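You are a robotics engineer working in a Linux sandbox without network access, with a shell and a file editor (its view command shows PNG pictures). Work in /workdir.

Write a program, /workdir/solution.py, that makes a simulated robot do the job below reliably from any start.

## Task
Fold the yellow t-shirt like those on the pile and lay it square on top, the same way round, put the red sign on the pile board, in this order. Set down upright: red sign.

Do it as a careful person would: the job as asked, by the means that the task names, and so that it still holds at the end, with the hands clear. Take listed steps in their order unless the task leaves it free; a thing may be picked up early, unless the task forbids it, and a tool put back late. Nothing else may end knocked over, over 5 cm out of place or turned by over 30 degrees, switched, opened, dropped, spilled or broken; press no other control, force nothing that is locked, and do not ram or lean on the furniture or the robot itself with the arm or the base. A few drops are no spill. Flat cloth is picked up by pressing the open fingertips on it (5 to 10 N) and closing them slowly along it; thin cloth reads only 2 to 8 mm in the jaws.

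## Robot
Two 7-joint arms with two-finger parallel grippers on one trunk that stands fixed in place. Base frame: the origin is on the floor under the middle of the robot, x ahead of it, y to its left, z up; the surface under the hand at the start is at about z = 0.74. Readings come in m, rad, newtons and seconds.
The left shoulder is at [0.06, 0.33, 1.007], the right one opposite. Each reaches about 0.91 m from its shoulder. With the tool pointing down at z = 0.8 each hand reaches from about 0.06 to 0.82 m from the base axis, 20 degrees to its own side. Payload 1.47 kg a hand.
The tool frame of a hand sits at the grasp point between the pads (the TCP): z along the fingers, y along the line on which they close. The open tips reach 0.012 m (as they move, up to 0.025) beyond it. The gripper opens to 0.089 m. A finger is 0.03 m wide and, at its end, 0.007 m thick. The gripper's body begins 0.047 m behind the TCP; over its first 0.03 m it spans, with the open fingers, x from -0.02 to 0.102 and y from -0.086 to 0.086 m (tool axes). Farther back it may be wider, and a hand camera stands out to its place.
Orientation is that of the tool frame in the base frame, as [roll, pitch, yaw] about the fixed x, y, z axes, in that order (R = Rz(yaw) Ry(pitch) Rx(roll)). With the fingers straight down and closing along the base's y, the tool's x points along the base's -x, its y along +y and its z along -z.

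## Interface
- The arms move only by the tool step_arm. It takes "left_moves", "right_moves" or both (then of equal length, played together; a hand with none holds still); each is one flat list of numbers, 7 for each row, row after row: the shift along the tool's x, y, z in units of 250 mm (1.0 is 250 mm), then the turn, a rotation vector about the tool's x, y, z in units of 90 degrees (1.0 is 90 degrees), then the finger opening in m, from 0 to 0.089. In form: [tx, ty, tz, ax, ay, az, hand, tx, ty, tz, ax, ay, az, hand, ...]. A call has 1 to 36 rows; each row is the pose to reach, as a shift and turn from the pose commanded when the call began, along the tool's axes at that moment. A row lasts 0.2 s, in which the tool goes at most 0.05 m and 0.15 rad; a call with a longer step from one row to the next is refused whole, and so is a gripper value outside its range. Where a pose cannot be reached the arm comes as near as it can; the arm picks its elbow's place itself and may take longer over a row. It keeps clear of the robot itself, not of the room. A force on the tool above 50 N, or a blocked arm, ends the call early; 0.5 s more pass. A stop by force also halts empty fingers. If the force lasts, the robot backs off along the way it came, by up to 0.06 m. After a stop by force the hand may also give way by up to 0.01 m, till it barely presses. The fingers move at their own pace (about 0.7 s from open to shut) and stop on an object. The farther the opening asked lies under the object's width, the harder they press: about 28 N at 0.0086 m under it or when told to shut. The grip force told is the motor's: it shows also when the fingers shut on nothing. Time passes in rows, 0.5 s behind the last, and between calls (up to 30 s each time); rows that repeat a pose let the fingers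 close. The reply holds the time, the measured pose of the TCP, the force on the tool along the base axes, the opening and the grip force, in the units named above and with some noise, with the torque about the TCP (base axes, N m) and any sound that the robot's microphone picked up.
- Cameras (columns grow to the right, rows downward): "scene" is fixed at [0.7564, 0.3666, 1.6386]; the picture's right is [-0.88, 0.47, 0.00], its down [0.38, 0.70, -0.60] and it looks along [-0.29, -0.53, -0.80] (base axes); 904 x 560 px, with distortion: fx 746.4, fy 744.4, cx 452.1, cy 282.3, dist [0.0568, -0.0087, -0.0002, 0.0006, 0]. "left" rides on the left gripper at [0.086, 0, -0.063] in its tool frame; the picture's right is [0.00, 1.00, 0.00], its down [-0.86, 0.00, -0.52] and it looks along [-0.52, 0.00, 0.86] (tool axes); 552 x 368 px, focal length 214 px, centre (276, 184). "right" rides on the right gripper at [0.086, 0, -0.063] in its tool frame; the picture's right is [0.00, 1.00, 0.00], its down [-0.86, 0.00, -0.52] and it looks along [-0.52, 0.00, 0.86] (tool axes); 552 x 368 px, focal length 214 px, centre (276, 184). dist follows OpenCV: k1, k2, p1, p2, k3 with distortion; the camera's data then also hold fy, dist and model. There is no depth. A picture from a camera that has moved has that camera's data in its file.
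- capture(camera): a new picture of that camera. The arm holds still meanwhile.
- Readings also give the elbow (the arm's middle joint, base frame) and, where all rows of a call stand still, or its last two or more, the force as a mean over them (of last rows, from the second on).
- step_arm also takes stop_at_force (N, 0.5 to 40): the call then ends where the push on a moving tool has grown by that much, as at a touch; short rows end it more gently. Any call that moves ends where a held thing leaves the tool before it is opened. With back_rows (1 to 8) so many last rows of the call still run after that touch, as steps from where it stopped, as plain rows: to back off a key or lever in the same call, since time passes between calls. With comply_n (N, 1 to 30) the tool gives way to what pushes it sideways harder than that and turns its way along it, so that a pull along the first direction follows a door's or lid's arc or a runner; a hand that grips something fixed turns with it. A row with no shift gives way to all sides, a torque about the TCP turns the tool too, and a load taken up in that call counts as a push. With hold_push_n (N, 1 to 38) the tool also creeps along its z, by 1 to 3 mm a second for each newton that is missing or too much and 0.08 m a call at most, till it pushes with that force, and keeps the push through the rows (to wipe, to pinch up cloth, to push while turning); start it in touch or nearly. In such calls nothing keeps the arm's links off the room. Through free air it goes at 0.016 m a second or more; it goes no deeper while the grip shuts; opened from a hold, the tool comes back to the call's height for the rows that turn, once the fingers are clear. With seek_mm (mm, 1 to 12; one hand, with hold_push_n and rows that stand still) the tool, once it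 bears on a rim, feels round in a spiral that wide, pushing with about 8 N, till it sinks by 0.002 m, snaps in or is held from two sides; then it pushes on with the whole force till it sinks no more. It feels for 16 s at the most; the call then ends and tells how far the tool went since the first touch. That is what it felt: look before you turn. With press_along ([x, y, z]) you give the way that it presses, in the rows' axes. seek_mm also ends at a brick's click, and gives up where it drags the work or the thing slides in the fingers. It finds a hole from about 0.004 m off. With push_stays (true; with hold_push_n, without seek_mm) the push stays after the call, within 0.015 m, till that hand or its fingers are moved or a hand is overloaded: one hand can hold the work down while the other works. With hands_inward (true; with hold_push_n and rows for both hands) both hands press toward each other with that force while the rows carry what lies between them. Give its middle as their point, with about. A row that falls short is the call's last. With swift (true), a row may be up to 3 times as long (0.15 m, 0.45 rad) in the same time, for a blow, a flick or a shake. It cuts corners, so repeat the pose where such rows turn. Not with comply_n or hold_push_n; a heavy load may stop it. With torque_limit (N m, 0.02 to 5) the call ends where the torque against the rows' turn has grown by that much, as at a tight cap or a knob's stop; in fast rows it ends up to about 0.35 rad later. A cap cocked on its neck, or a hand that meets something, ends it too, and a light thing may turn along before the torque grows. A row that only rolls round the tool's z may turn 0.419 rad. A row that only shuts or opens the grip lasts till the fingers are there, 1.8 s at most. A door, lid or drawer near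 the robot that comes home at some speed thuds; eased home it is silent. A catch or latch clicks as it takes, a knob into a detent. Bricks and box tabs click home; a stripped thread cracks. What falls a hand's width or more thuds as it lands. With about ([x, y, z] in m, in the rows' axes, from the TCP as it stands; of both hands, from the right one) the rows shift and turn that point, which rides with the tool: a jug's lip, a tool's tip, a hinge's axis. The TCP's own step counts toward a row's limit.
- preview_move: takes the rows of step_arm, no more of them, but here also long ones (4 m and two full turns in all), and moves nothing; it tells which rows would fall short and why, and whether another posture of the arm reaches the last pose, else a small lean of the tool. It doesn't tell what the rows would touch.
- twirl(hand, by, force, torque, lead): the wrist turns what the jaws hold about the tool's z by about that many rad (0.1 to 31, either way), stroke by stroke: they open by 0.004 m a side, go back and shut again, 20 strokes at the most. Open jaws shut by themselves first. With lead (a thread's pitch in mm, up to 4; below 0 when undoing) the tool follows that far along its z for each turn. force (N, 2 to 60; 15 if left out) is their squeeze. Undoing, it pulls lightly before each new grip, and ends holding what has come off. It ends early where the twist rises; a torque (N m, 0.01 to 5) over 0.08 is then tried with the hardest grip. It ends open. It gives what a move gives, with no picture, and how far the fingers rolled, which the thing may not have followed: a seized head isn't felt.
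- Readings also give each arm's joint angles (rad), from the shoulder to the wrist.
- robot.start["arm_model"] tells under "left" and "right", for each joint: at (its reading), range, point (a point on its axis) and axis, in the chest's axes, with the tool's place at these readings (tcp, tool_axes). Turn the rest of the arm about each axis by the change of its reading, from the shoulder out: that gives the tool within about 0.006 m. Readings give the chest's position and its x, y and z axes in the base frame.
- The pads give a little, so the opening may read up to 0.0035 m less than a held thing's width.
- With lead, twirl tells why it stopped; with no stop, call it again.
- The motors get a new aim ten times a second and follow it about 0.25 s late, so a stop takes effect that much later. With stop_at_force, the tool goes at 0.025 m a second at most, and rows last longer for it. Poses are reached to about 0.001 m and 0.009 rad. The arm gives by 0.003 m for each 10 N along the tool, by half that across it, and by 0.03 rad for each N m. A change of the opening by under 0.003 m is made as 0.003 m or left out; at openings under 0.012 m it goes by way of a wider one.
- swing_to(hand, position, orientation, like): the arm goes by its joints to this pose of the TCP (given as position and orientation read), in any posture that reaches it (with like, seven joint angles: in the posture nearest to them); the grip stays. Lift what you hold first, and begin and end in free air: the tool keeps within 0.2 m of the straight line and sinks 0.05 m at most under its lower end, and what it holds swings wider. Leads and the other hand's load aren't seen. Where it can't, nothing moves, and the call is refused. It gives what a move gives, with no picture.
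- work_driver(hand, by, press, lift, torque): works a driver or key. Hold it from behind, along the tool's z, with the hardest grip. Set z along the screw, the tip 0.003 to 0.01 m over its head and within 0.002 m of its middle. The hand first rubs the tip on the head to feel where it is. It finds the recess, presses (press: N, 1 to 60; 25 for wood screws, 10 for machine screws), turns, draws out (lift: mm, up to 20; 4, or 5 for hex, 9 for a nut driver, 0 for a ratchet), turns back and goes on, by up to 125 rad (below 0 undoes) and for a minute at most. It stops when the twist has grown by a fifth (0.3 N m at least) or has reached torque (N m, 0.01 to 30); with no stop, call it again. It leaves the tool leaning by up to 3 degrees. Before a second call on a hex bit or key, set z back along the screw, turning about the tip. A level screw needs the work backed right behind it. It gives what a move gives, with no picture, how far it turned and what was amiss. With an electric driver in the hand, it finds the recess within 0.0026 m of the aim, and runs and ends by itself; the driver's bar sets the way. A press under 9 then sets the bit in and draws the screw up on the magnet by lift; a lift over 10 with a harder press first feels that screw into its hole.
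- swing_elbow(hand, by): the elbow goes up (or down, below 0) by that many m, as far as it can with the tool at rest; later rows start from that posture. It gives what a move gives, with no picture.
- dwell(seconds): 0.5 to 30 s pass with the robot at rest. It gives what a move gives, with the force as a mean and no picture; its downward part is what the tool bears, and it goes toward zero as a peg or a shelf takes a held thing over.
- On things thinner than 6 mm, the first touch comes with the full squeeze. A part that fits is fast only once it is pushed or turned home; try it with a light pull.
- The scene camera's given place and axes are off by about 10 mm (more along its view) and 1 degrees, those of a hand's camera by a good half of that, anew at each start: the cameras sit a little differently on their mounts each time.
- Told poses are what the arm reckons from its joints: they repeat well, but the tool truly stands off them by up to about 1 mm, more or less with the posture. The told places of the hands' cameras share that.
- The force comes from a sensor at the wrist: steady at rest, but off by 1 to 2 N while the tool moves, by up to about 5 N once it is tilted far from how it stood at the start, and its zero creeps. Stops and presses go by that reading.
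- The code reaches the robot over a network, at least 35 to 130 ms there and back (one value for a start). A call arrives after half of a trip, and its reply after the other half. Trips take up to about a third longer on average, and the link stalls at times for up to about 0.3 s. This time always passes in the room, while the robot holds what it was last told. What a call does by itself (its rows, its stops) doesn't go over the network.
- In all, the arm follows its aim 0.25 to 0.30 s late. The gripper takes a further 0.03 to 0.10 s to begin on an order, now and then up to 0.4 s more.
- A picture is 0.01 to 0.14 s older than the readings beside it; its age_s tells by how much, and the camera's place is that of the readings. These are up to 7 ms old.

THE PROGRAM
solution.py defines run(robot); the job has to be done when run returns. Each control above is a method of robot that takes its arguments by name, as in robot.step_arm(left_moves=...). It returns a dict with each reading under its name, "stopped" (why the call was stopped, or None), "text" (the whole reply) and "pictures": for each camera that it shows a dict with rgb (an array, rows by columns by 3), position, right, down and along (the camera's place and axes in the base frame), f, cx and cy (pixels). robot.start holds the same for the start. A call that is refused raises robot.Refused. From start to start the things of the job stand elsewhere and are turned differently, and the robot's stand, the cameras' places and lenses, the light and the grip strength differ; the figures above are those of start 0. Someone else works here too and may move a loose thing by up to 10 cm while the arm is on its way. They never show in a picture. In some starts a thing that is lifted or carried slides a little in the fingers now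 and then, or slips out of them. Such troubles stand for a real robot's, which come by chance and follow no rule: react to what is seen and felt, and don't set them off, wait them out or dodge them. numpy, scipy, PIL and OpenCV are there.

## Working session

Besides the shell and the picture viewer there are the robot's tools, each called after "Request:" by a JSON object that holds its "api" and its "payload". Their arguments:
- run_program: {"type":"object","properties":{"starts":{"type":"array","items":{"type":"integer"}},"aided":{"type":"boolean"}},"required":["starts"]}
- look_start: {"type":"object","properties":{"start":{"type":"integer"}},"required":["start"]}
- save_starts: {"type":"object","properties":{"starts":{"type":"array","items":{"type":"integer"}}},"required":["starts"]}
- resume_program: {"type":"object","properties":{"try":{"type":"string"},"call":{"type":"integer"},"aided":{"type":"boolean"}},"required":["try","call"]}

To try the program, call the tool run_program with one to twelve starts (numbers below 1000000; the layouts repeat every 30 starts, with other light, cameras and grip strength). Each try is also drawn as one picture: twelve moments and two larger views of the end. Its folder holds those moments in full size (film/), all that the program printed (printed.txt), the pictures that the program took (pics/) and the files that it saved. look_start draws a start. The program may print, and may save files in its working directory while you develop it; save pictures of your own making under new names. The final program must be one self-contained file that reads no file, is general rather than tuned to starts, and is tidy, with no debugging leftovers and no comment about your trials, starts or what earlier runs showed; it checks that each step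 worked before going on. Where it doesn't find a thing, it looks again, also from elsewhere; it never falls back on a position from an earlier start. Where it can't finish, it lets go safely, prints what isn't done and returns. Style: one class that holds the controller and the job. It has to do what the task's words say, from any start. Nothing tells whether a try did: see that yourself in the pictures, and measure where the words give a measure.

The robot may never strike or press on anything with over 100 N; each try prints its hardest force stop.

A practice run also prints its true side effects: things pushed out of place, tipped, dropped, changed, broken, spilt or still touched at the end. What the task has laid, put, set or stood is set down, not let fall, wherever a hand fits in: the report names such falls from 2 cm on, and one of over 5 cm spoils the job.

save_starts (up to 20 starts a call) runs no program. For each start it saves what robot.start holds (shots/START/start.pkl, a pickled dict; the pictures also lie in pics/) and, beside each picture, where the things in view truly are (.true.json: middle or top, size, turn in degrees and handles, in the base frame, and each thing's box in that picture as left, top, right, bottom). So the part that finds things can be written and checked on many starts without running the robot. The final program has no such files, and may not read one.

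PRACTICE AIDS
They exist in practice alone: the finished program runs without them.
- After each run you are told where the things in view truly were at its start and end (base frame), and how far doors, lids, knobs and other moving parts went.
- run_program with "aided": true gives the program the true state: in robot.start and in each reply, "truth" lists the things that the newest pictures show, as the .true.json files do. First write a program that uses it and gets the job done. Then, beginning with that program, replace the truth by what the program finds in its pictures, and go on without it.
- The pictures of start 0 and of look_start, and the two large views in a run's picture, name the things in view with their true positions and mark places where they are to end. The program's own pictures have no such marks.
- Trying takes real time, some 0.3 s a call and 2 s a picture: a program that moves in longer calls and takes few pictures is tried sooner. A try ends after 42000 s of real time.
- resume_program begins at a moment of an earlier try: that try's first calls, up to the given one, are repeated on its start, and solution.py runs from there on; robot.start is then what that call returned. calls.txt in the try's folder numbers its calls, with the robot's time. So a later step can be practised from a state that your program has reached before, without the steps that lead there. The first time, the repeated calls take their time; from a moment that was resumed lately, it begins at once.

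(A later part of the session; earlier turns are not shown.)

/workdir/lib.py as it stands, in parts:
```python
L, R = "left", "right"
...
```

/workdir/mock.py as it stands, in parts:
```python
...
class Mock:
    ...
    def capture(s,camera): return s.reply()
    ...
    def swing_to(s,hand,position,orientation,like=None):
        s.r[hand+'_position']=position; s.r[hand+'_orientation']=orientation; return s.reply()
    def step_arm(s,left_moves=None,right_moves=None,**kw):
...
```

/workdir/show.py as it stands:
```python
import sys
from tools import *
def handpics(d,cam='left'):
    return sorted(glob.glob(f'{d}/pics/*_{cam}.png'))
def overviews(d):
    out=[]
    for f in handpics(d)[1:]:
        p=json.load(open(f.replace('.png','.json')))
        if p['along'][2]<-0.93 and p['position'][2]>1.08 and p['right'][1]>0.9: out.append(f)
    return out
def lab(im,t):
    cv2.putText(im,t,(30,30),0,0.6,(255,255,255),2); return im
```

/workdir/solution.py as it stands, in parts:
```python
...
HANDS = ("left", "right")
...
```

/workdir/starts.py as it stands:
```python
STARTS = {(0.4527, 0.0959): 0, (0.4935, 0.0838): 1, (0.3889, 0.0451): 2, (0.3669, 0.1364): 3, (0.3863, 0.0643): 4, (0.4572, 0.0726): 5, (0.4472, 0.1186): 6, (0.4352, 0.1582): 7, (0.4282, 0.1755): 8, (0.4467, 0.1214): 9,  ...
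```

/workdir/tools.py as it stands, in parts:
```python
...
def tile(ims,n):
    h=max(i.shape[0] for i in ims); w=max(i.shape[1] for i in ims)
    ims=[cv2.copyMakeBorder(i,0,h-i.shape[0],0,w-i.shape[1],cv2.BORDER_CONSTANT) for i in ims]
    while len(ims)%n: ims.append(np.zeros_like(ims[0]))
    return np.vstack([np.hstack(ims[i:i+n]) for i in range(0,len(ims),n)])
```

View /workdir/v/a.png

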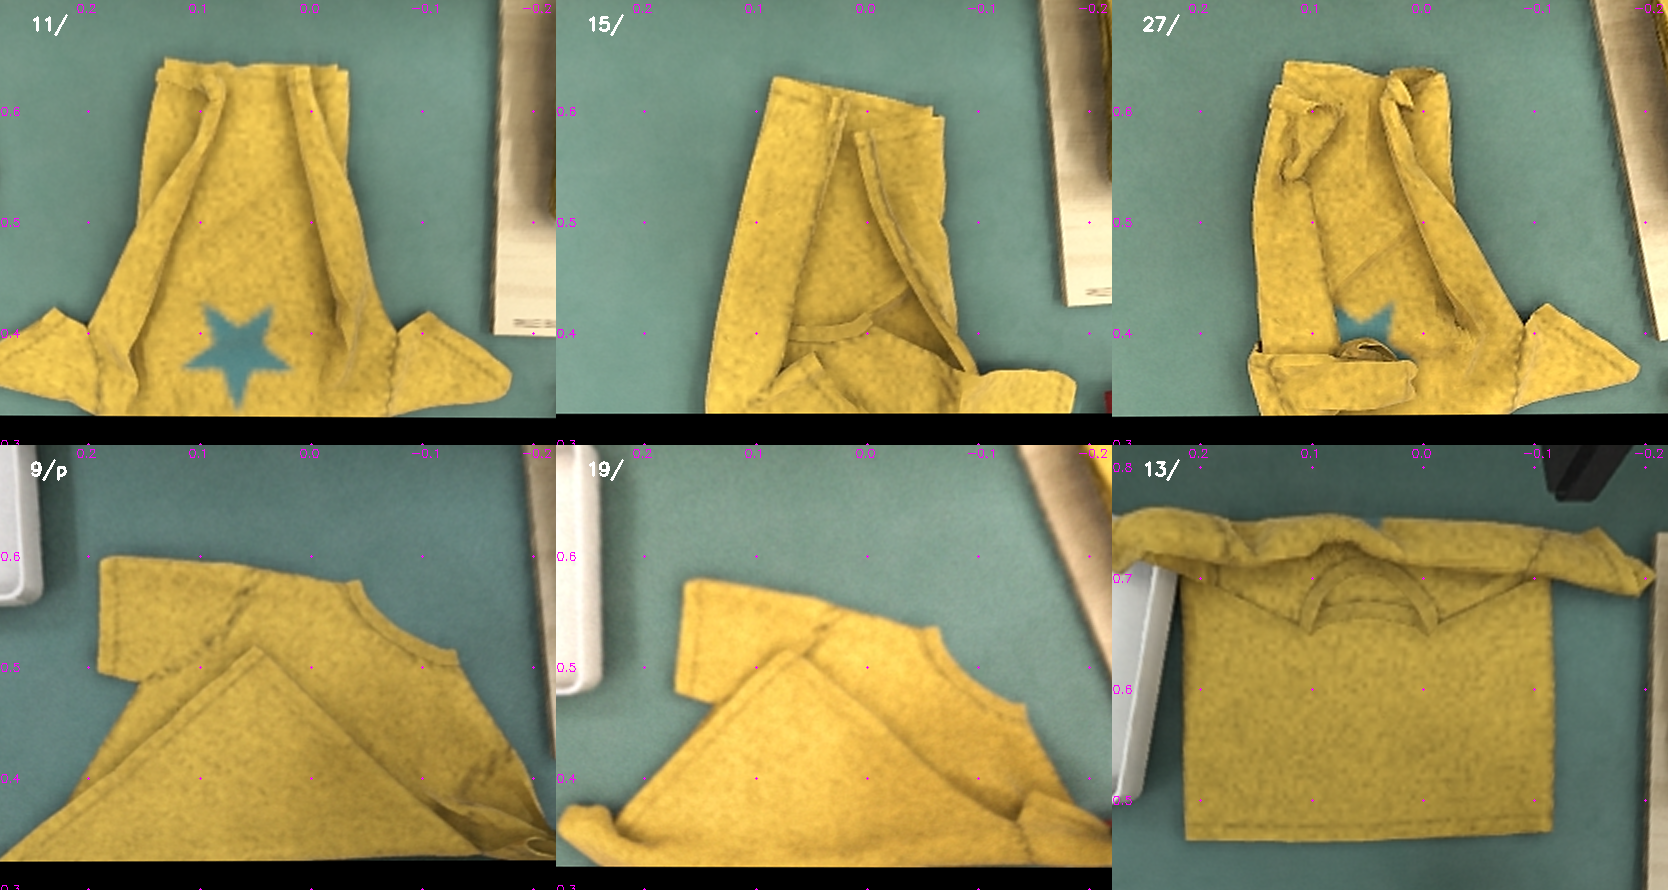

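```bash
cd /workdir && cat > a.py <<'E'
import json,numpy as np
from tools import *
def things(n):
    T={}
    for c in ('scene','left','right'):
        for t in json.load(open(f'shots/{n}/pics/000_{c}.true.json'))['things']: T.setdefault(t['name'],t)
    return T
print(json.dumps(things(0))[:2500])
def corners(t):
    a=np.radians(t.get('yaw_deg',t.get('turn_deg',t.get('yaw',0)))); R=np.array([[np.cos(a),-np.sin(a)],[np.sin(a),np.cos(a)]])
    return np.array(t['centre'][:2])+(np.array([[1,1],[1,-1],[-1,-1],[-1,1]])*np.array(t['size'][:2])/2)@R.T
E
python3 a.py
```

```text
{"yellow t-shirt": {"name": "yellow t-shirt", "centre": [0.561, 0.078, 0.774], "corners": [[0.662, 0.084, 0.751], [0.518, 0.187, 0.749], [0.459, 0.067, 0.749], [0.626, -0.027, 0.745]], "top_z": 0.861, "own_corners": [[0.62, 0.084, 0.742], [0.579, 0.079, 0.741], [0.524, 0.176, 0.741], [0.607, 0.002, 0.741]], "lies_open": 0.2, "neck": [0.468, 0.085, 0.741], "box": [400, 403, 581, 557]}, "red sign": {"name": "red sign", "centre": [0.397, -0.24, 0.758], "size": [0.056, 0.026, 0.036], "yaw": -90.0, "tilt": 0, "foot_top_z": [0.74, 0.776], "box": [458, 225, 490, 269]}, "pile board": {"name": "pile board", "top": [0.637, -0.315, 0.749], "size": [0.25, 0.33], "yaw": -98.0}, "shirt basket": {"name": "shirt basket", "centre": [0.585, 0.359, 0.765], "size": [0.264, 0.225, 0.05], "yaw": -71.0, "tilt": 0, "foot_top_z": [0.74, 0.79], "box": [548, 540, 611, 567]}, "folded yellow t-shirt": {"name": "folded yellow t-shirt", "centre": [0.684, -0.316, 0.78], "size": [0.189, 0.229, 0.021], "yaw": -97.0, "tilt": 0, "foot_top_z": [0.77, 0.79], "box": [192, 216, 361, 347]}}
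```

```bash
cd /workdir && cat > truth.py <<'E'
import json,numpy as np
def things(n):
    T={}
    for c in ('scene','left','right'):
        for t in json.load(open(f'/workdir/shots/{n%30}/pics/000_{c}.true.json'))['things']:
            if t['name']=='folded yellow t-shirt' and t['centre'][2]<0.77: continue
            T.setdefault(t['name'],t)
    return T
def corners(t):
    a=np.radians(t['yaw']); R=np.array([[np.cos(a),-np.sin(a)],[np.sin(a),np.cos(a)]])
    return np.array(t.get('centre',t.get('top'))[:2])+(np.array([[1,1],[1,-1],[-1,-1],[-1,1]])*np.array(t['size'][:2])/2)@R.T
E
cat > a.py <<'E'
from truth import *
from tools import *
ims=[]
for n in range(30):
    T=things(n); c=np.array(T['yellow t-shirt']['centre']); xe=min((0.28,0.33,0.38),key=lambda v:abs(v-(c[0]-0.235)))
    im=np.full((200,300,3),(90,110,70),np.uint8)
    px=lambda P:np.stack([(0.6-P[:,1])/0.004,(xe+0.65-P[:,0])/0.004],-1).astype(np.int32)
    im[int(0.65/0.004):]=30; im[:int(0.1/0.004)]=30
    for k,col in (('pile board',(130,170,200)),('folded yellow t-shirt',(40,180,220)),('shirt basket',(255,255,255)),('red sign',(0,0,255))):
        if k in T: cv2.fillPoly(im,[px(corners(T[k]))],col)
    cv2.circle(im,tuple(px(c[None])[0].tolist()),26,(40,180,220),1)
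    P=corners(T['folded yellow t-shirt']); fl=P[np.argmax(P[:,0]+P[:,1])]; cen=P.mean(0); fr=P[np.argmax(P[:,0]-P[:,1])]
    h=fl+(fr-fl)*0.12
    d1=np.linalg.norm(np.r_[h,1.0]-[0.06,0.33,1.007]); d2=np.linalg.norm(np.r_[h,0.81]-[0.06,0.33,1.007])
    cv2.putText(im,f'{n} xe{xe} {d1:.3f} {d2:.3f} f{max(fl[0],fr[0])-xe:.2f}',(3,15),0,0.45,(255,255,255))
    ims.append(im)
cv2.imwrite('v/a.png',tile(ims,6))
E
python3 a.py
```

```text
(no output)
```

View /workdir/v/a.png

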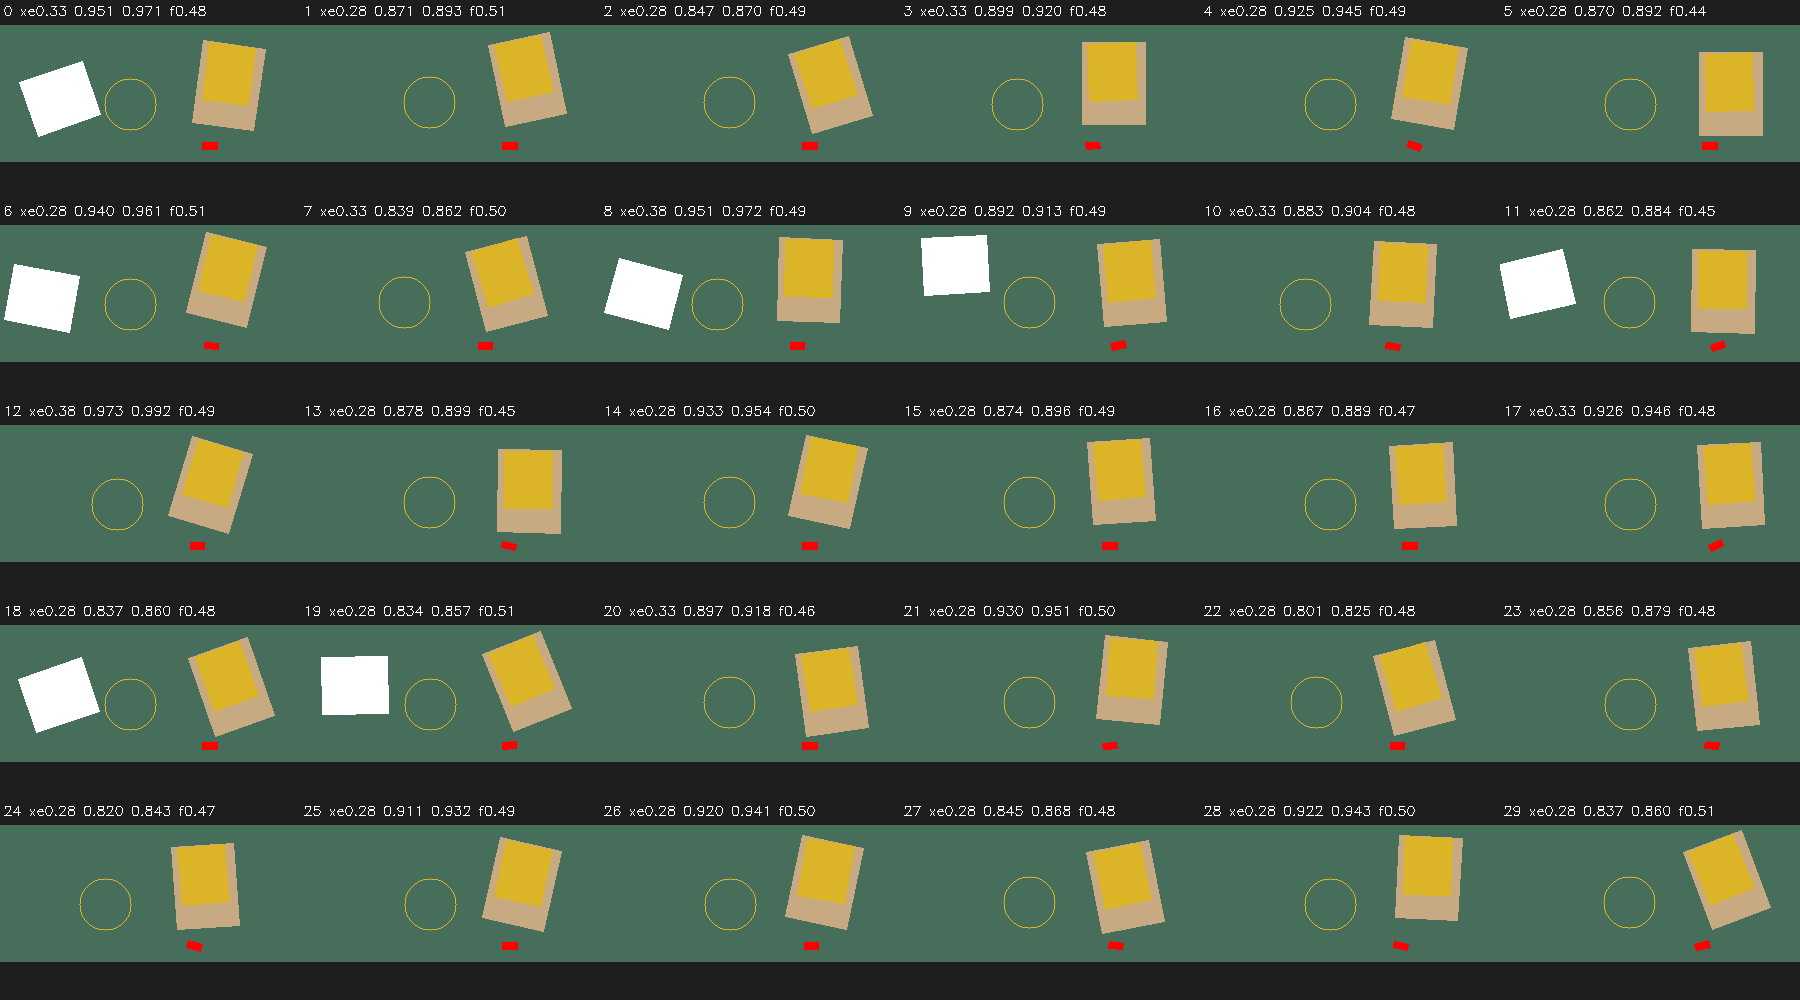

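```bash
cd /workdir && mkdir -p src && cat > src/00_head.py <<'E'
"""Fold the loose t-shirt, lay it on the pile and stand the red sign on the pile board."""

import itertools

import cv2
import numpy as np
from scipy.optimize import least_squares, minimize
from scipy.spatial.transform import Rotation

LEFT, RIGHT = HANDS = ("left", "right")
SIDE = {LEFT: 1, RIGHT: -1}
KEEP = np.nan

TABLE = 0.74
TIP = 0.025  # from the TCP to the fingertips
WIDE = 0.089
POSTURE = [0.1, -0.3, 0.0, 1.8, 0.0, 1.0, -1.4]  # elbow up, wrist in mid range
# Balls (x, y, z, radius) that enclose a hand, in tool axes.
HULL = np.array([
    [0, 0.02, 0.005, 0.016], [0, -0.02, 0.005, 0.016], [0, 0.04, -0.035, 0.025],
    [0, -0.04, -0.035, 0.025], [0.075, 0, -0.075, 0.035], [0, 0, -0.1, 0.055],
    [0, 0, -0.16, 0.055], [0, 0, -0.23, 0.055],
])

# Top views are maps of the table: columns run along x, rows along y.
CELL = 0.002
ORIGIN = np.array([0.1, -0.8])
MAP_SIZE = (450, 750)

E
cat > src/10_motion.py <<'E'

class ShirtFolder:
    """Drives both arms through the job.

    A pose is [x, y, z, yaw, lean x, lean y, opening] of the fingertips. The yaw is in degrees
    and mirrored between the hands: at 0 the camera faces the robot, at 90 the other hand.
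    The lean tips the fingers from straight down toward +x and +y, in degrees.
    """

    def __init__(self, robot):
        self.robot = robot
        self.reading = robot.start
        self.pose = {hand: self.aim((0, 0), 0, 90, (0, 0), WIDE) for hand in HANDS}
        self.mount = {hand: np.zeros(6) for hand in HANDS}
        self.note(robot.start)

    # ---- Geometry ----

    @staticmethod
    def aim(xy=(KEEP, KEEP), z=KEEP, yaw=KEEP, lean=(KEEP, KEEP), grip=KEEP):
        """A pose in which whatever is left out stays as it is."""
        return np.array([xy[0], xy[1], z, yaw, lean[0], lean[1], grip], float)

    @staticmethod
    def unit(vector):
        return np.asarray(vector, float) / max(np.linalg.norm(vector), 1e-9)

    @staticmethod
    def tool(hand, pose):
        """The TCP and the tool's rotation at a pose."""
        lean = Rotation.from_rotvec([pose[5], -pose[4], 0], degrees=True)
        turn = lean * Rotation.from_euler("yz", [180, SIDE[hand] * pose[3]], degrees=True)
        return pose[:3] - turn.apply([0, 0, TIP]), turn

    def reaches(self, hand, pose):
        tcp, turn = self.tool(hand, pose)
        along = turn.apply([0, 0, 1])
        arm = tcp - [0.06, SIDE[hand] * 0.33, 1.007]
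        wrist = arm - 0.247 * along - 0.076 * self.unit(arm - (arm @ along) * along)
        return np.linalg.norm(wrist) < 0.638

    def clearance(self, poses):
        balls = []
        for hand in HANDS:
            tcp, turn = self.tool(hand, poses[hand])
            balls.append(tcp + turn.apply(HULL[:, :3]))
        apart = np.linalg.norm(balls[0][:, None] - balls[1], axis=2)
        return (apart - HULL[:, 3, None] - HULL[:, 3]).min()

    # ---- Motion ----

    def note(self, reply):
        """Take the hands' poses from a reply; the openings stay as they were ordered."""
        self.reading = reply
        for hand, pose in self.pose.items():
            turn = Rotation.from_euler("xyz", reply[hand + "_orientation"])
            along = turn.apply([0, 0, 1])
            lean = self.unit(along[:2]) * np.degrees(np.arccos(np.clip(-along[2], -1, 1)))
            upright = Rotation.from_rotvec([-lean[1], lean[0], 0], degrees=True) * turn
            ahead = upright.apply([-1, 0, 0])
            yaw = SIDE[hand] * np.degrees(np.arctan2(ahead[1], ahead[0]))
            pose[:3] = reply[hand + "_position"] + TIP * along
            pose[3] += (yaw - pose[3] + 180) % 360 - 180
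            pose[4:6] = lean

    def plan(self, steps):
        """Rows through the steps; a step maps hands to poses and may set "pace" and "rows"."""
        rows = [{hand: pose.copy() for hand, pose in self.pose.items()}]
        for step in steps:
            start, change = rows[-1], {}
            count = step.get("rows", 1)
            for hand in HANDS:
                change[hand] = np.nan_to_num(step.get(hand, start[hand]) - start[hand])
                way = np.linalg.norm(change[hand][:3]) / step.get("pace", 0.045)
                turn = (abs(change[hand][3]) + np.linalg.norm(change[hand][4:6])) / 8
                count = max(count, int(np.ceil(max(way, turn))))
            for share in np.arange(1, count + 1) / count:
                rows.append({hand: start[hand] + share * change[hand] for hand in HANDS})
        return rows[1:]

    def move(self, *steps, **options):
        """Move through the steps and tell whether the hands arrived."""
        hands = [hand for hand in HANDS if any(hand in step for step in steps)]
        rows = self.plan(steps)
        if min(map(self.clearance, rows)) < min(0, self.clearance(self.pose) - 0.002):
            raise RuntimeError("the hands would meet")
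        for first in range(0, len(rows), 36):
            part = rows[first:first + 36]
            moves = {}
            for hand in hands:
                tcp, turn = self.tool(hand, self.pose[hand])
                flat = moves[hand + "_moves"] = []
                for row in part:
                    to_tcp, to_turn = self.tool(hand, row[hand])
                    flat += list(turn.inv().apply(to_tcp - tcp) / 0.25)
                    flat += list((turn.inv() * to_turn).as_rotvec() / (np.pi / 2))
                    flat.append(min(max(row[hand][6], 0.0), WIDE))
            reply = self.robot.step_arm(**moves, **options)
            self.pose = {hand: pose.copy() for hand, pose in part[-1].items()}
            self.note(reply)
            short = max(np.linalg.norm(self.pose[hand][:3] - part[-1][hand][:3]) for hand in hands)
            if reply["stopped"] or (short > 0.01 and "hold_push_n" not in options):
                return False
        return True

    def swing_home(self, hand):
        """Bring an arm into its working posture."""
        home = self.aim((0.42, SIDE[hand] * 0.3), 1.08, 90, (0, 0), self.pose[hand][6])
        tcp, turn = self.tool(hand, home)
        reply = self.robot.swing_to(hand=hand, position=tcp.tolist(), like=POSTURE,
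                                    orientation=turn.as_euler("xyz").tolist())
        self.pose[hand] = home
        self.note(reply)

E
cat > dev_log.py <<'E'

# ======== development wrapper ========
import time as _time
_LOG = open("log.txt", "w")
def log(*a): print(*a, file=_LOG, flush=True)
class Spy:
    def __init__(s, robot): s.r = robot; s.start = robot.start; s.Refused = robot.Refused; s.n = 0; s.truth = None
    def __getattr__(s, name):
        def call(**kw):
            t = _time.time()
            for k in kw:
                if k.endswith("_moves"): kw[k] = [float(v) for v in kw[k]]
            r = getattr(s.r, name)(**kw); s.n += 1
            if name == "capture":
                s.truth = r.get("truth")
                x = [(t["own_corners"], t["neck"], t.get("lies_open"), t["top_z"]) for t in s.truth or [] if t["name"] == "yellow t-shirt" and "own_corners" in t]
                log(f"#{s.n} pic", kw["camera"], *x)
            elif "time_s" in r:
                hs = [h for h in HANDS if h + "_moves" in kw or kw.get("hand") == h]
                n = max([len(v) // 7 for k, v in kw.items() if k.endswith("_moves")] or [0])
                log(f"#{s.n} t={r['time_s']:.1f} real={_time.time()-t:.0f} n={n}", *[f"| {h[0]} {np.round(r[h+'_position'],3).tolist()} w={r[h+'_width']} g={r[h+'_grip_force']} f={r[h+'_ft_force']} q={np.round(r[h+'_joint angles'],1).tolist()}" for h in hs])
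                for line in r["text"].split("\n"):
                    if not line.startswith(("time_s", "left_", "right_", "chest ", "left joints", "right joints", "truth")): log("      TEXT", line[:200])
            return r
        return call
E
cat > dev.py <<'E'
def run(robot):
    b = ShirtFolder(Spy(robot))
    for h in (RIGHT, LEFT): b.swing_home(h)
    for x, y, z, yaw, lx, toe in [(0.5, 0.2, 1.05, 90, 0, 20), (0.62, 0.22, 0.98, 130, 10, 0), (0.52, 0.17, 1.0, 200, 25, 0), (0.58, 0.13, 0.98, 270, 10, -10), (0.42, 0.2, 1.0, 180, 30, 10), (0.55, 0.25, 1.0, 90, 10, 35), (0.48, 0.18, 1.0, 30, -10, 10)]:
        b.move({h: b.aim((x, SIDE[h] * y), z, yaw, (lx, -SIDE[h] * toe)) for h in HANDS})
        for h in HANDS: b.robot.capture(camera=h)
    b.move({h: b.aim((0.55, 0.05 + SIDE[h] * 0.17), 1.05, 90, (0, -SIDE[h] * 20)) for h in HANDS})
    for h in HANDS: b.robot.capture(camera=h)
    b.move({RIGHT: b.aim((0.62, -0.35), 1.0, 90, (0, 20)), LEFT: b.aim((0.5, 0.4), 1.05)})
    for h in HANDS: b.robot.capture(camera=h)
E
cat > build.sh <<'E'
cd /workdir; cat src/*.py dev_log.py starts.py dev.py > solution.py
E
sh build.sh; cd /tmp && python3 /workdir/mock.py 0 && cut -c1-150 log.txt | head -20
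```

```text
0 ok 23
#1 t=0.0 real=0 n=0 | r [0.42, -0.3, 1.105] w=0.0889 g=0.2 f=[0.0, 0.0, 0.0] q=[1.3, -0.8, -0.7, 2.2, -0.5, 1.6, -2.4]
      TEXT 
#2 t=0.0 real=0 n=0 | l [0.42, 0.3, 1.105] w=0.0889 g=0.1 f=[0.0, 0.0, 0.0] q=[0.5, -0.1, 0.1, 2.0, 0.0, 1.2, -2.6]
      TEXT 
#3 t=1.1 real=0 n=3 | l [0.5, 0.209, 1.074] w=0.089 g=0.1 f=[0.0, 0.0, 0.0] q=[0.5, -0.1, 0.1, 2.0, 0.0, 1.2, -2.6] | r [0.5, -0.209, 1.074] w=0.089 g
      TEXT 
#4 pic left ([[0.62, 0.084, 0.742], [0.579, 0.079, 0.741], [0.524, 0.176, 0.741], [0.607, 0.002, 0.741]], [0.468, 0.085, 0.741], 0.2, 0.861) ([[0.62, 
#5 pic right ([[0.62, 0.084, 0.742], [0.579, 0.079, 0.741], [0.524, 0.176, 0.741], [0.607, 0.002, 0.741]], [0.468, 0.085, 0.741], 0.2, 0.861) ([[0.62,
#6 t=3.2 real=0 n=8 | l [0.616, 0.22, 1.005] w=0.089 g=0.1 f=[0.0, 0.0, 0.0] q=[0.5, -0.1, 0.1, 2.0, 0.0, 1.2, -2.6] | r [0.616, -0.22, 1.005] w=0.089
      TEXT 
#7 pic left ([[0.62, 0.084, 0.742], [0.579, 0.079, 0.741], [0.524, 0.176, 0.741], [0.607, 0.002, 0.741]], [0.468, 0.085, 0.741], 0.2, 0.861) ([[0.62, 
#8 pic right ([[0.62, 0.084, 0.742], [0.579, 0.079, 0.741], [0.524, 0.176, 0.741], [0.607, 0.002, 0.741]], [0.468, 0.085, 0.741], 0.2, 0.861) ([[0.62,
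#9 t=5.9 real=0 n=11 | l [0.509, 0.17, 1.023] w=0.089 g=0.1 f=[0.0, 0.0, 0.0] q=[0.5, -0.1, 0.1, 2.0, 0.0, 1.2, -2.6] | r [0.509, -0.17, 1.023] w=0.08
      TEXT 
#10 pic left ([[0.62, 0.084, 0.742], [0.579, 0.079, 0.741], [0.524, 0.176, 0.741], [0.607, 0.002, 0.741]], [0.468, 0.085, 0.741], 0.2, 0.861) ([[0.62,
#11 pic right ([[0.62, 0.084, 0.742], [0.579, 0.079, 0.741], [0.524, 0.176, 0.741], [0.607, 0.002, 0.741]], [0.468, 0.085, 0.741], 0.2, 0.861) ([[0.62
#12 t=8.8 real=0 n=12 | l [0.576, 0.126, 1.004] w=0.089 g=0.1 f=[0.0, 0.0, 0.0] q=[0.5, -0.1, 0.1, 2.0, 0.0, 1.2, -2.6] | r [0.576, -0.126, 1.004] w=0
      TEXT 
#13 pic left ([[0.62, 0.084, 0.742], [0.579, 0.079, 0.741], [0.524, 0.176, 0.741], [0.607, 0.002, 0.741]], [0.468, 0.085, 0.741], 0.2, 0.861) ([[0.62,
#14 pic right ([[0.62, 0.084, 0.742], [0.579, 0.079, 0.741], [0.524, 0.176, 0.741], [0.607, 0.002, 0.741]], [0.468, 0.085, 0.741], 0.2, 0.861) ([[0.62
```

```bash
cd /workdir && sed -i 's/if not line.startswith((/if line and not line.startswith((/' dev_log.py && sh build.sh
```

```text
(no output)
```

Request:
{"api": "run_program", "payload": {"starts": [0,3,6,8,12,18,19,21,24,29,5,11], "aided": true}}

```text
start 0: the program ran to its end; ended at 32 s after 29 calls; force stops 0; side effects: none; picture: runs/007_start0/film.png
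truly, at the start (base frame, m): yellow t-shirt middle [0.561, 0.078, 0.774], its own corners (two of the hem, then the upper outer ends) [[0.62, 0.084, 0.742], [0.579, 0.079, 0.741], [0.524, 0.176, 0.741], [0.607, 0.002, 0.741]], the middle of its top edge [0.468, 0.085, 0.741], 20% lying open; red sign middle [0.397, -0.24, 0.758], turned -90.0 degrees; pile board top [0.637, -0.315, 0.749], turned -98.0 degrees; shirt basket middle [0.585, 0.359, 0.765], turned -71.0 degrees; pile board middle [0.637, -0.315, 0.744], turned -98.0 degrees; folded yellow t-shirt middle [0.684, -0.316, 0.78], turned -97.0 degrees; folded yellow t-shirt middle [0.677, -0.322, 0.759], turned -99.0 degrees
truly, at the end (base frame, m): yellow t-shirt middle [0.561, 0.078, 0.774], its own corners (two of the hem, then the upper outer ends) [[0.62, 0.084, 0.742], [0.579, 0.079, 0.741], [0.524, 0.176, 0.741], [0.607, 0.002, 0.741]], the middle of its top edge [0.468, 0.085, 0.741], 20% lying open; red sign middle [0.397, -0.24, 0.758], turned -90.0 degrees; pile board top [0.637, -0.315, 0.749], turned -98.0 degrees; folded yellow t-shirt middle [0.684, -0.316, 0.78], turned -97.0 degrees; folded yellow t-shirt middle [0.677, -0.322, 0.759], turned -99.0 degrees; pile board middle [0.637, -0.315, 0.744], turned -98.0 degrees; shirt basket middle [0.585, 0.359, 0.765], turned -71.0 degrees

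start 3: the program ran to its end; ended at 34 s after 29 calls; force stops 0; side effects: none; picture: runs/007_start3/film.png
truly, at the start (base frame, m): yellow t-shirt middle [0.561, 0.128, 0.774], its own corners (two of the hem, then the upper outer ends) [[0.62, 0.134, 0.742], [0.579, 0.129, 0.741], [0.524, 0.226, 0.741], [0.607, 0.052, 0.741]], the middle of its top edge [0.468, 0.135, 0.741], 20% lying open; red sign middle [0.397, -0.172, 0.758], turned -89.0 degrees; pile board top [0.646, -0.256, 0.749], turned -90.0 degrees; pile board middle [0.646, -0.256, 0.744], turned -90.0 degrees; folded yellow t-shirt middle [0.692, -0.25, 0.78], turned -88.0 degrees; folded yellow t-shirt middle [0.687, -0.256, 0.759], turned -91.0 degrees
truly, at the end (base frame, m): yellow t-shirt middle [0.561, 0.128, 0.774], its own corners (two of the hem, then the upper outer ends) [[0.62, 0.134, 0.742], [0.579, 0.129, 0.741], [0.524, 0.226, 0.741], [0.607, 0.052, 0.741]], the middle of its top edge [0.468, 0.135, 0.741], 20% lying open; red sign middle [0.397, -0.172, 0.758], turned -89.0 degrees; pile board top [0.646, -0.256, 0.749], turned -90.0 degrees; folded yellow t-shirt middle [0.692, -0.25, 0.78], turned -88.0 degrees; folded yellow t-shirt middle [0.687, -0.256, 0.759], turned -91.0 degrees; pile board middle [0.646, -0.256, 0.744], turned -90.0 degrees; shirt basket middle [0.589, 0.491, 0.765], turned -58.0 degrees; label printer cord middle [1.016, -0.197, 0.899]

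start 6: the program ran to its end; ended at 32 s after 29 calls; force stops 0; side effects: none; picture: runs/007_start6/film.png
truly, at the start (base frame, m): yellow t-shirt middle [0.511, 0.078, 0.774], its own corners (two of the hem, then the upper outer ends) [[0.57, 0.084, 0.742], [0.529, 0.079, 0.741], [0.474, 0.176, 0.741], [0.557, 0.002, 0.741]], the middle of its top edge [0.418, 0.085, 0.741], 20% lying open; red sign middle [0.346, -0.245, 0.758], turned -94.0 degrees; pile board top [0.611, -0.306, 0.749], turned -104.0 degrees; folded yellow t-shirt middle [0.657, -0.313, 0.78], turned -103.0 degrees; pile board middle [0.611, -0.306, 0.744], turned -104.0 degrees; shirt basket middle [0.537, 0.432, 0.765], turned -101.0 degrees
truly, at the end (base frame, m): yellow t-shirt middle [0.511, 0.078, 0.774], its own corners (two of the hem, then the upper outer ends) [[0.57, 0.084, 0.742], [0.529, 0.079, 0.741], [0.474, 0.176, 0.741], [0.557, 0.002, 0.741]], the middle of its top edge [0.418, 0.085, 0.741], 20% lying open; red sign middle [0.346, -0.245, 0.758], turned -94.0 degrees; pile board top [0.611, -0.306, 0.749], turned -104.0 degrees; folded yellow t-shirt middle [0.657, -0.313, 0.78], turned -103.0 degrees; folded yellow t-shirt middle [0.65, -0.317, 0.759], turned -105.0 degrees; pile board middle [0.611, -0.306, 0.744], turned -104.0 degrees; shirt basket middle [0.537, 0.432, 0.765], turned -101.0 degrees; label printer cord middle [0.966, -0.247, 0.899]

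start 8: the program ran to its end; ended at 30 s after 29 calls; force stops 0; side effects: none; picture: runs/007_start8/film.png
truly, at the start (base frame, m): yellow t-shirt middle [0.611, 0.128, 0.774], its own corners (two of the hem, then the upper outer ends) [[0.67, 0.134, 0.742], [0.629, 0.129, 0.741], [0.574, 0.226, 0.741], [0.657, 0.052, 0.741]], the middle of its top edge [0.518, 0.135, 0.741], 20% lying open; red sign middle [0.447, -0.19, 0.758], turned -90.0 degrees; pile board top [0.709, -0.239, 0.749], turned -92.0 degrees; shirt basket middle [0.655, 0.425, 0.765], turned -105.0 degrees; pile board middle [0.709, -0.239, 0.744], turned -92.0 degrees; folded yellow t-shirt middle [0.756, -0.236, 0.78], turned -91.0 degrees; folded yellow t-shirt middle [0.75, -0.241, 0.759], turned -94.0 degrees
truly, at the end (base frame, m): yellow t-shirt middle [0.611, 0.128, 0.774], its own corners (two of the hem, then the upper outer ends) [[0.67, 0.134, 0.742], [0.629, 0.129, 0.741], [0.574, 0.226, 0.741], [0.657, 0.052, 0.741]], the middle of its top edge [0.518, 0.135, 0.741], 20% lying open; red sign middle [0.447, -0.19, 0.758], turned -90.0 degrees; pile board top [0.709, -0.239, 0.749], turned -92.0 degrees; folded yellow t-shirt middle [0.756, -0.236, 0.78], turned -91.0 degrees; pile board middle [0.709, -0.239, 0.744], turned -92.0 degrees; folded yellow t-shirt middle [0.75, -0.241, 0.759], turned -94.0 degrees; shirt basket middle [0.655, 0.425, 0.765], turned -105.0 degrees

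start 12: the program ran to its end; ended at 32 s after 29 calls; force stops 0; side effects: none; picture: runs/007_start12/film.png
truly, at the start (base frame, m): yellow t-shirt middle [0.611, 0.128, 0.774], its own corners (two of the hem, then the upper outer ends) [[0.67, 0.134, 0.742], [0.629, 0.129, 0.741], [0.574, 0.226, 0.741], [0.657, 0.052, 0.741]], the middle of its top edge [0.518, 0.135, 0.741], 20% lying open; red sign middle [0.447, -0.19, 0.758], turned -90.0 degrees; pile board top [0.691, -0.243, 0.749], turned -107.0 degrees; pile board middle [0.691, -0.243, 0.744], turned -107.0 degrees; folded yellow t-shirt middle [0.736, -0.252, 0.78], turned -106.0 degrees
truly, at the end (base frame, m): yellow t-shirt middle [0.611, 0.128, 0.774], its own corners (two of the hem, then the upper outer ends) [[0.67, 0.134, 0.742], [0.629, 0.129, 0.741], [0.574, 0.226, 0.741], [0.657, 0.052, 0.741]], the middle of its top edge [0.518, 0.135, 0.741], 20% lying open; red sign middle [0.447, -0.19, 0.758], turned -90.0 degrees; pile board top [0.691, -0.243, 0.749], turned -107.0 degrees; folded yellow t-shirt middle [0.736, -0.252, 0.78], turned -106.0 degrees; folded yellow t-shirt middle [0.729, -0.256, 0.759], turned -108.0 degrees; pile board middle [0.691, -0.243, 0.744], turned -107.0 degrees; shirt basket middle [0.72, 0.427, 0.765], turned -109.0 degrees

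start 18: the program ran to its end; ended at 30 s after 29 calls; force stops 0; side effects: none; picture: runs/007_start18/film.png
truly, at the start (base frame, m): yellow t-shirt middle [0.511, 0.078, 0.774], its own corners (two of the hem, then the upper outer ends) [[0.57, 0.084, 0.742], [0.529, 0.079, 0.741], [0.474, 0.176, 0.741], [0.557, 0.002, 0.741]], the middle of its top edge [0.418, 0.085, 0.741], 20% lying open; red sign middle [0.347, -0.24, 0.758], turned -90.0 degrees; pile board top [0.582, -0.327, 0.749], turned -71.0 degrees; folded yellow t-shirt middle [0.624, -0.308, 0.78], turned -70.0 degrees; pile board middle [0.582, -0.327, 0.744], turned -71.0 degrees; folded yellow t-shirt middle [0.62, -0.315, 0.759], turned -72.0 degrees; shirt basket middle [0.549, 0.364, 0.765], turned -71.0 degrees
truly, at the end (base frame, m): yellow t-shirt middle [0.511, 0.078, 0.774], its own corners (two of the hem, then the upper outer ends) [[0.57, 0.084, 0.742], [0.529, 0.079, 0.741], [0.474, 0.176, 0.741], [0.557, 0.002, 0.741]], the middle of its top edge [0.418, 0.085, 0.741], 20% lying open; red sign middle [0.347, -0.24, 0.758], turned -90.0 degrees; pile board top [0.582, -0.327, 0.749], turned -71.0 degrees; folded yellow t-shirt middle [0.624, -0.308, 0.78], turned -70.0 degrees; folded yellow t-shirt middle [0.62, -0.315, 0.759], turned -72.0 degrees; pile board middle [0.582, -0.327, 0.744], turned -71.0 degrees; shirt basket middle [0.549, 0.364, 0.765], turned -71.0 degrees; label printer cord middle [0.966, -0.247, 0.899]

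start 19: the program ran to its end; ended at 33 s after 29 calls; force stops 0; side effects: none; picture: runs/007_start19/film.png
truly, at the start (base frame, m): yellow t-shirt middle [0.511, 0.078, 0.774], its own corners (two of the hem, then the upper outer ends) [[0.57, 0.084, 0.742], [0.529, 0.079, 0.741], [0.474, 0.176, 0.741], [0.557, 0.002, 0.741]], the middle of its top edge [0.418, 0.085, 0.741], 20% lying open; red sign middle [0.348, -0.238, 0.758], turned -84.0 degrees; pile board top [0.604, -0.308, 0.749], turned -68.0 degrees; folded yellow t-shirt middle [0.645, -0.287, 0.78], turned -67.0 degrees; pile board middle [0.604, -0.308, 0.744], turned -68.0 degrees; folded yellow t-shirt middle [0.642, -0.294, 0.759], turned -70.0 degrees; shirt basket middle [0.588, 0.379, 0.765], turned -89.0 degrees
truly, at the end (base frame, m): yellow t-shirt middle [0.511, 0.078, 0.774], its own corners (two of the hem, then the upper outer ends) [[0.57, 0.084, 0.742], [0.529, 0.079, 0.741], [0.474, 0.176, 0.741], [0.557, 0.002, 0.741]], the middle of its top edge [0.418, 0.085, 0.741], 20% lying open; red sign middle [0.348, -0.238, 0.758], turned -84.0 degrees; pile board top [0.604, -0.308, 0.749], turned -68.0 degrees; folded yellow t-shirt middle [0.645, -0.287, 0.78], turned -67.0 degrees; folded yellow t-shirt middle [0.642, -0.294, 0.759], turned -70.0 degrees; pile board middle [0.604, -0.308, 0.744], turned -68.0 degrees; shirt basket middle [0.588, 0.379, 0.765], turned -89.0 degrees; label printer cord middle [0.966, -0.247, 0.899]

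start 21: the program ran to its end; ended at 32 s after 29 calls; force stops 0; side effects: none; picture: runs/007_start21/film.png
truly, at the start (base frame, m): yellow t-shirt middle [0.519, 0.082, 0.774], its own corners (two of the hem, then the upper outer ends) [[0.46, 0.076, 0.742], [0.501, 0.081, 0.741], [0.556, -0.016, 0.741], [0.473, 0.158, 0.741]], the middle of its top edge [0.612, 0.075, 0.741], 21% lying open; red sign middle [0.346, -0.239, 0.758], turned -84.0 degrees; pile board top [0.609, -0.329, 0.749], turned -96.0 degrees; pile board middle [0.609, -0.329, 0.744], turned -96.0 degrees; folded yellow t-shirt middle [0.656, -0.328, 0.78], turned -94.0 degrees; folded yellow t-shirt middle [0.65, -0.334, 0.759], turned -97.0 degrees
truly, at the end (base frame, m): yellow t-shirt middle [0.519, 0.082, 0.774], its own corners (two of the hem, then the upper outer ends) [[0.46, 0.076, 0.742], [0.501, 0.081, 0.741], [0.556, -0.016, 0.741], [0.473, 0.158, 0.741]], the middle of its top edge [0.612, 0.075, 0.741], 21% lying open; red sign middle [0.346, -0.239, 0.758], turned -84.0 degrees; pile board top [0.609, -0.329, 0.749], turned -96.0 degrees; folded yellow t-shirt middle [0.656, -0.328, 0.78], turned -94.0 degrees; folded yellow t-shirt middle [0.65, -0.334, 0.759], turned -97.0 degrees; pile board middle [0.609, -0.329, 0.744], turned -96.0 degrees; shirt basket middle [0.618, 0.444, 0.765], turned -79.0 degrees; label printer cord middle [0.966, -0.247, 0.899]

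start 24: the program ran to its end; ended at 29 s after 29 calls; force stops 0; side effects: none; picture: runs/007_start24/film.png
truly, at the start (base frame, m): yellow t-shirt middle [0.511, 0.178, 0.774], its own corners (two of the hem, then the upper outer ends) [[0.57, 0.184, 0.742], [0.529, 0.179, 0.741], [0.474, 0.276, 0.741], [0.557, 0.102, 0.741]], the middle of its top edge [0.418, 0.185, 0.741], 20% lying open; red sign middle [0.346, -0.178, 0.758], turned -107.0 degrees; pile board top [0.584, -0.222, 0.749], turned -86.0 degrees; folded yellow t-shirt middle [0.629, -0.214, 0.78], turned -85.0 degrees; pile board middle [0.584, -0.222, 0.744], turned -86.0 degrees; folded yellow t-shirt middle [0.624, -0.221, 0.759], turned -88.0 degrees
truly, at the end (base frame, m): yellow t-shirt middle [0.511, 0.178, 0.774], its own corners (two of the hem, then the upper outer ends) [[0.57, 0.184, 0.742], [0.529, 0.179, 0.741], [0.474, 0.276, 0.741], [0.557, 0.102, 0.741]], the middle of its top edge [0.418, 0.185, 0.741], 20% lying open; red sign middle [0.346, -0.178, 0.758], turned -107.0 degrees; pile board top [0.584, -0.222, 0.749], turned -86.0 degrees; folded yellow t-shirt middle [0.629, -0.214, 0.78], turned -85.0 degrees; folded yellow t-shirt middle [0.624, -0.221, 0.759], turned -88.0 degrees; pile board middle [0.584, -0.222, 0.744], turned -86.0 degrees; shirt basket middle [0.628, 0.478, 0.765], turned -98.0 degrees; orange napkin middle [0.657, -0.694, 0.767], its own corners [[0.652, -0.603, 0.745], [0.597, -0.685, 0.745], [0.678, -0.841, 0.745], [0.711, -0.617, 0.745]], 30% lying open; napkin basket middle [0.67, -0.71, 0.765], turned -90.0 degrees

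start 29: the program ran to its end; ended at 30 s after 29 calls; force stops 0; side effects: none; picture: runs/007_start29/film.png
truly, at the start (base frame, m): yellow t-shirt middle [0.519, 0.082, 0.774], its own corners (two of the hem, then the upper outer ends) [[0.46, 0.076, 0.742], [0.501, 0.081, 0.741], [0.556, -0.016, 0.741], [0.473, 0.158, 0.741]], the middle of its top edge [0.612, 0.075, 0.741], 21% lying open; red sign middle [0.347, -0.21, 0.758], turned -76.0 degrees; pile board top [0.609, -0.308, 0.749], turned -69.0 degrees; folded yellow t-shirt middle [0.65, -0.286, 0.78], turned -67.0 degrees; pile board middle [0.609, -0.308, 0.744], turned -69.0 degrees; folded yellow t-shirt middle [0.647, -0.294, 0.759], turned -70.0 degrees
truly, at the end (base frame, m): yellow t-shirt middle [0.519, 0.082, 0.774], its own corners (two of the hem, then the upper outer ends) [[0.46, 0.076, 0.742], [0.501, 0.081, 0.741], [0.556, -0.016, 0.741], [0.473, 0.158, 0.741]], the middle of its top edge [0.612, 0.075, 0.741], 21% lying open; red sign middle [0.347, -0.21, 0.758], turned -76.0 degrees; pile board top [0.609, -0.308, 0.749], turned -69.0 degrees; folded yellow t-shirt middle [0.65, -0.286, 0.78], turned -67.0 degrees; folded yellow t-shirt middle [0.647, -0.294, 0.759], turned -70.0 degrees; pile board middle [0.609, -0.308, 0.744], turned -69.0 degrees; shirt basket middle [0.56, 0.412, 0.765], turned -124.0 degrees; label printer cord middle [0.966, -0.247, 0.899]

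start 5: the program ran to its end; ended at 30 s after 29 calls; force stops 0; side effects: none; picture: runs/007_start5/film.png
truly, at the start (base frame, m): yellow t-shirt middle [0.511, 0.078, 0.774], its own corners (two of the hem, then the upper outer ends) [[0.57, 0.084, 0.742], [0.529, 0.079, 0.741], [0.474, 0.176, 0.741], [0.557, 0.002, 0.741]], the middle of its top edge [0.418, 0.085, 0.741], 20% lying open; red sign middle [0.347, -0.24, 0.758], turned -90.0 degrees; pile board top [0.554, -0.324, 0.749], turned -90.0 degrees; folded yellow t-shirt middle [0.6, -0.319, 0.78], turned -89.0 degrees; pile board middle [0.554, -0.324, 0.744], turned -90.0 degrees; folded yellow t-shirt middle [0.595, -0.325, 0.759], turned -91.0 degrees
truly, at the end (base frame, m): yellow t-shirt middle [0.511, 0.078, 0.774], its own corners (two of the hem, then the upper outer ends) [[0.57, 0.084, 0.742], [0.529, 0.079, 0.741], [0.474, 0.176, 0.741], [0.557, 0.002, 0.741]], the middle of its top edge [0.418, 0.085, 0.741], 20% lying open; red sign middle [0.347, -0.24, 0.758], turned -90.0 degrees; pile board top [0.554, -0.324, 0.749], turned -90.0 degrees; folded yellow t-shirt middle [0.6, -0.319, 0.78], turned -89.0 degrees; folded yellow t-shirt middle [0.595, -0.325, 0.759], turned -91.0 degrees; pile board middle [0.554, -0.324, 0.744], turned -90.0 degrees; shirt basket middle [0.648, 0.396, 0.765], turned -96.0 degrees

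start 11: the program ran to its end; ended at 29 s after 29 calls; force stops 0; side effects: none; picture: runs/007_start11/film.png
truly, at the start (base frame, m): yellow t-shirt middle [0.519, 0.082, 0.774], its own corners (two of the hem, then the upper outer ends) [[0.46, 0.076, 0.742], [0.501, 0.081, 0.741], [0.556, -0.016, 0.741], [0.473, 0.158, 0.741]], the middle of its top edge [0.612, 0.075, 0.741], 21% lying open; red sign middle [0.345, -0.273, 0.758], turned -72.0 degrees; pile board top [0.565, -0.294, 0.749], turned -91.0 degrees; folded yellow t-shirt middle [0.611, -0.29, 0.78], turned -90.0 degrees; pile board middle [0.565, -0.294, 0.744], turned -91.0 degrees; folded yellow t-shirt middle [0.606, -0.296, 0.759], turned -93.0 degrees; shirt basket middle [0.594, 0.453, 0.765], turned -77.0 degrees
truly, at the end (base frame, m): yellow t-shirt middle [0.519, 0.082, 0.774], its own corners (two of the hem, then the upper outer ends) [[0.46, 0.076, 0.742], [0.501, 0.081, 0.741], [0.556, -0.016, 0.741], [0.473, 0.158, 0.741]], the middle of its top edge [0.612, 0.075, 0.741], 21% lying open; red sign middle [0.345, -0.273, 0.758], turned -72.0 degrees; pile board top [0.565, -0.294, 0.749], turned -91.0 degrees; folded yellow t-shirt middle [0.611, -0.29, 0.78], turned -90.0 degrees; folded yellow t-shirt middle [0.606, -0.296, 0.759], turned -93.0 degrees; pile board middle [0.565, -0.294, 0.744], turned -91.0 degrees; shirt basket middle [0.594, 0.453, 0.765], turned -77.0 degrees
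```

```bash
cd /workdir; grep -h TEXT runs/007*/log.txt | sort | uniq -c | cut -c1-200; cat > a.py <<'E'
from show import *
fs=sorted(glob.glob('runs/007_start18/pics/0*.png'))[3:]
ims=[cv2.resize(cv2.imread(f),None,fx=.55,fy=.55,interpolation=cv2.INTER_AREA) for f in fs]
cv2.imwrite('v/a.png',tile(ims,6))
E
python3 a.py; cut -c1-260 runs/007_start18/log.txt | grep -v pic
```

```text
#1 t=2.2 real=2 n=0 | r [0.42, -0.3, 1.104] w=0.0888 g=0.0 f=[0.0, -0.3, 0.5] q=[0.1, -0.4, -0.0, 2.0, -0.0, 1.5, -1.5]
#2 t=4.5 real=2 n=0 | l [0.42, 0.3, 1.105] w=0.0888 g=0.1 f=[-0.2, 0.0, -0.2] q=[0.1, -0.4, -0.0, 2.0, -0.0, 1.5, -1.5]
#3 t=5.7 real=1 n=3 | l [0.5, 0.208, 1.073] w=0.0888 g=0.0 f=[-0.3, 1.1, 0.1] q=[0.2, -0.1, -0.1, 1.9, 0.3, 1.3, -1.5] | r [0.5, -0.208, 1.074] w=0.0888 g=0.1 f=[-0.7, -0.5, 1.3] q=[0.2, -0.1, -0.1, 1.9, 0.4, 1.3, -1.6]
#6 t=8.1 real=2 n=8 | l [0.616, 0.22, 1.005] w=0.0888 g=0.0 f=[0.4, 0.4, -0.1] q=[0.2, 0.2, -0.0, 1.8, -0.0, 1.0, -0.7] | r [0.616, -0.221, 1.004] w=0.0888 g=0.1 f=[0.1, -0.3, 0.6] q=[0.2, 0.2, -0.0, 1.8, -0.0, 1.0, -0.6]
#9 t=11.1 real=2 n=11 | l [0.51, 0.171, 1.022] w=0.0888 g=0.0 f=[1.3, -0.3, -0.4] q=[0.2, -0.3, 0.1, 2.3, -0.2, 0.7, 0.9] | r [0.509, -0.17, 1.022] w=0.0888 g=0.1 f=[0.5, -0.7, 1.0] q=[0.3, -0.3, 0.1, 2.3, -0.2, 0.7, 0.9]
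#12 t=14.1 real=2 n=11 | l [0.575, 0.126, 1.004] w=0.0888 g=0.0 f=[0.4, -0.3, -0.5] q=[0.2, 0.2, 0.2, 1.7, -0.3, 1.2, 2.2] | r [0.575, -0.126, 1.004] w=0.0888 g=0.1 f=[0.3, -0.7, 0.5] q=[0.3, 0.2, 0.2, 1.7, -0.3, 1.2, 2.2]
#15 t=17.8 real=2 n=15 | l [0.408, 0.204, 1.021] w=0.0888 g=0.0 f=[1.0, 0.4, -0.8] q=[0.4, -0.8, -0.1, 2.8, -0.1, 0.6, 0.5] | r [0.408, -0.204, 1.02] w=0.0888 g=0.1 f=[0.1, -0.6, 1.3] q=[0.4, -0.8, -0.1, 2.8, -0.1, 0.6, 0.4]
#18 t=21.8 real=3 n=16 | l [0.546, 0.266, 1.02] w=0.0888 g=0.0 f=[0.1, 1.6, -0.2] q=[1.5, -0.6, -1.4, 2.1, -0.0, 0.9, -1.5] | r [0.546, -0.264, 1.021] w=0.0888 g=0.0 f=[-0.7, 0.3, 1.2] q=[1.5, -0.6, -1.4, 2.1, -0.0, 0.9, -1.5]
#21 t=24.9 real=2 n=12 | l [0.485, 0.184, 1.024] w=0.0888 g=0.2 f=[-0.5, 0.3, 0.1] q=[1.9, -0.5, -1.4, 1.9, -0.3, 1.4, -2.0] | r [0.484, -0.185, 1.023] w=0.0888 g=0.0 f=[-0.5, 0.3, 0.1] q=[1.9, -0.5, -1.4, 1.9, -0.3, 1.4, -2.0]
#24 t=27.6 real=2 n=10 | l [0.55, 0.227, 1.074] w=0.0888 g=0.0 f=[0.0, 1.1, -0.6] q=[1.8, -0.3, -1.6, 1.7, 0.0, 1.3, -1.3] | r [0.55, -0.129, 1.074] w=0.0888 g=0.0 f=[-0.2, -0.3, 0.3] q=[2.2, -0.3, -1.7, 1.7, -0.0, 1.2, -1.2]
#27 t=29.5 real=1 n=6 | l [0.499, 0.41, 1.073] w=0.0888 g=0.1 f=[0.0, 1.5, -0.6] q=[1.3, -0.5, -1.3, 1.8, -0.1, 1.5, -1.6] | r [0.62, -0.358, 1.024] w=0.0888 g=0.0 f=[-0.4, 0.4, 1.2] q=[2.1, -0.6, -2.0, 1.5, -0.2, 1.4, -1.5]
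```

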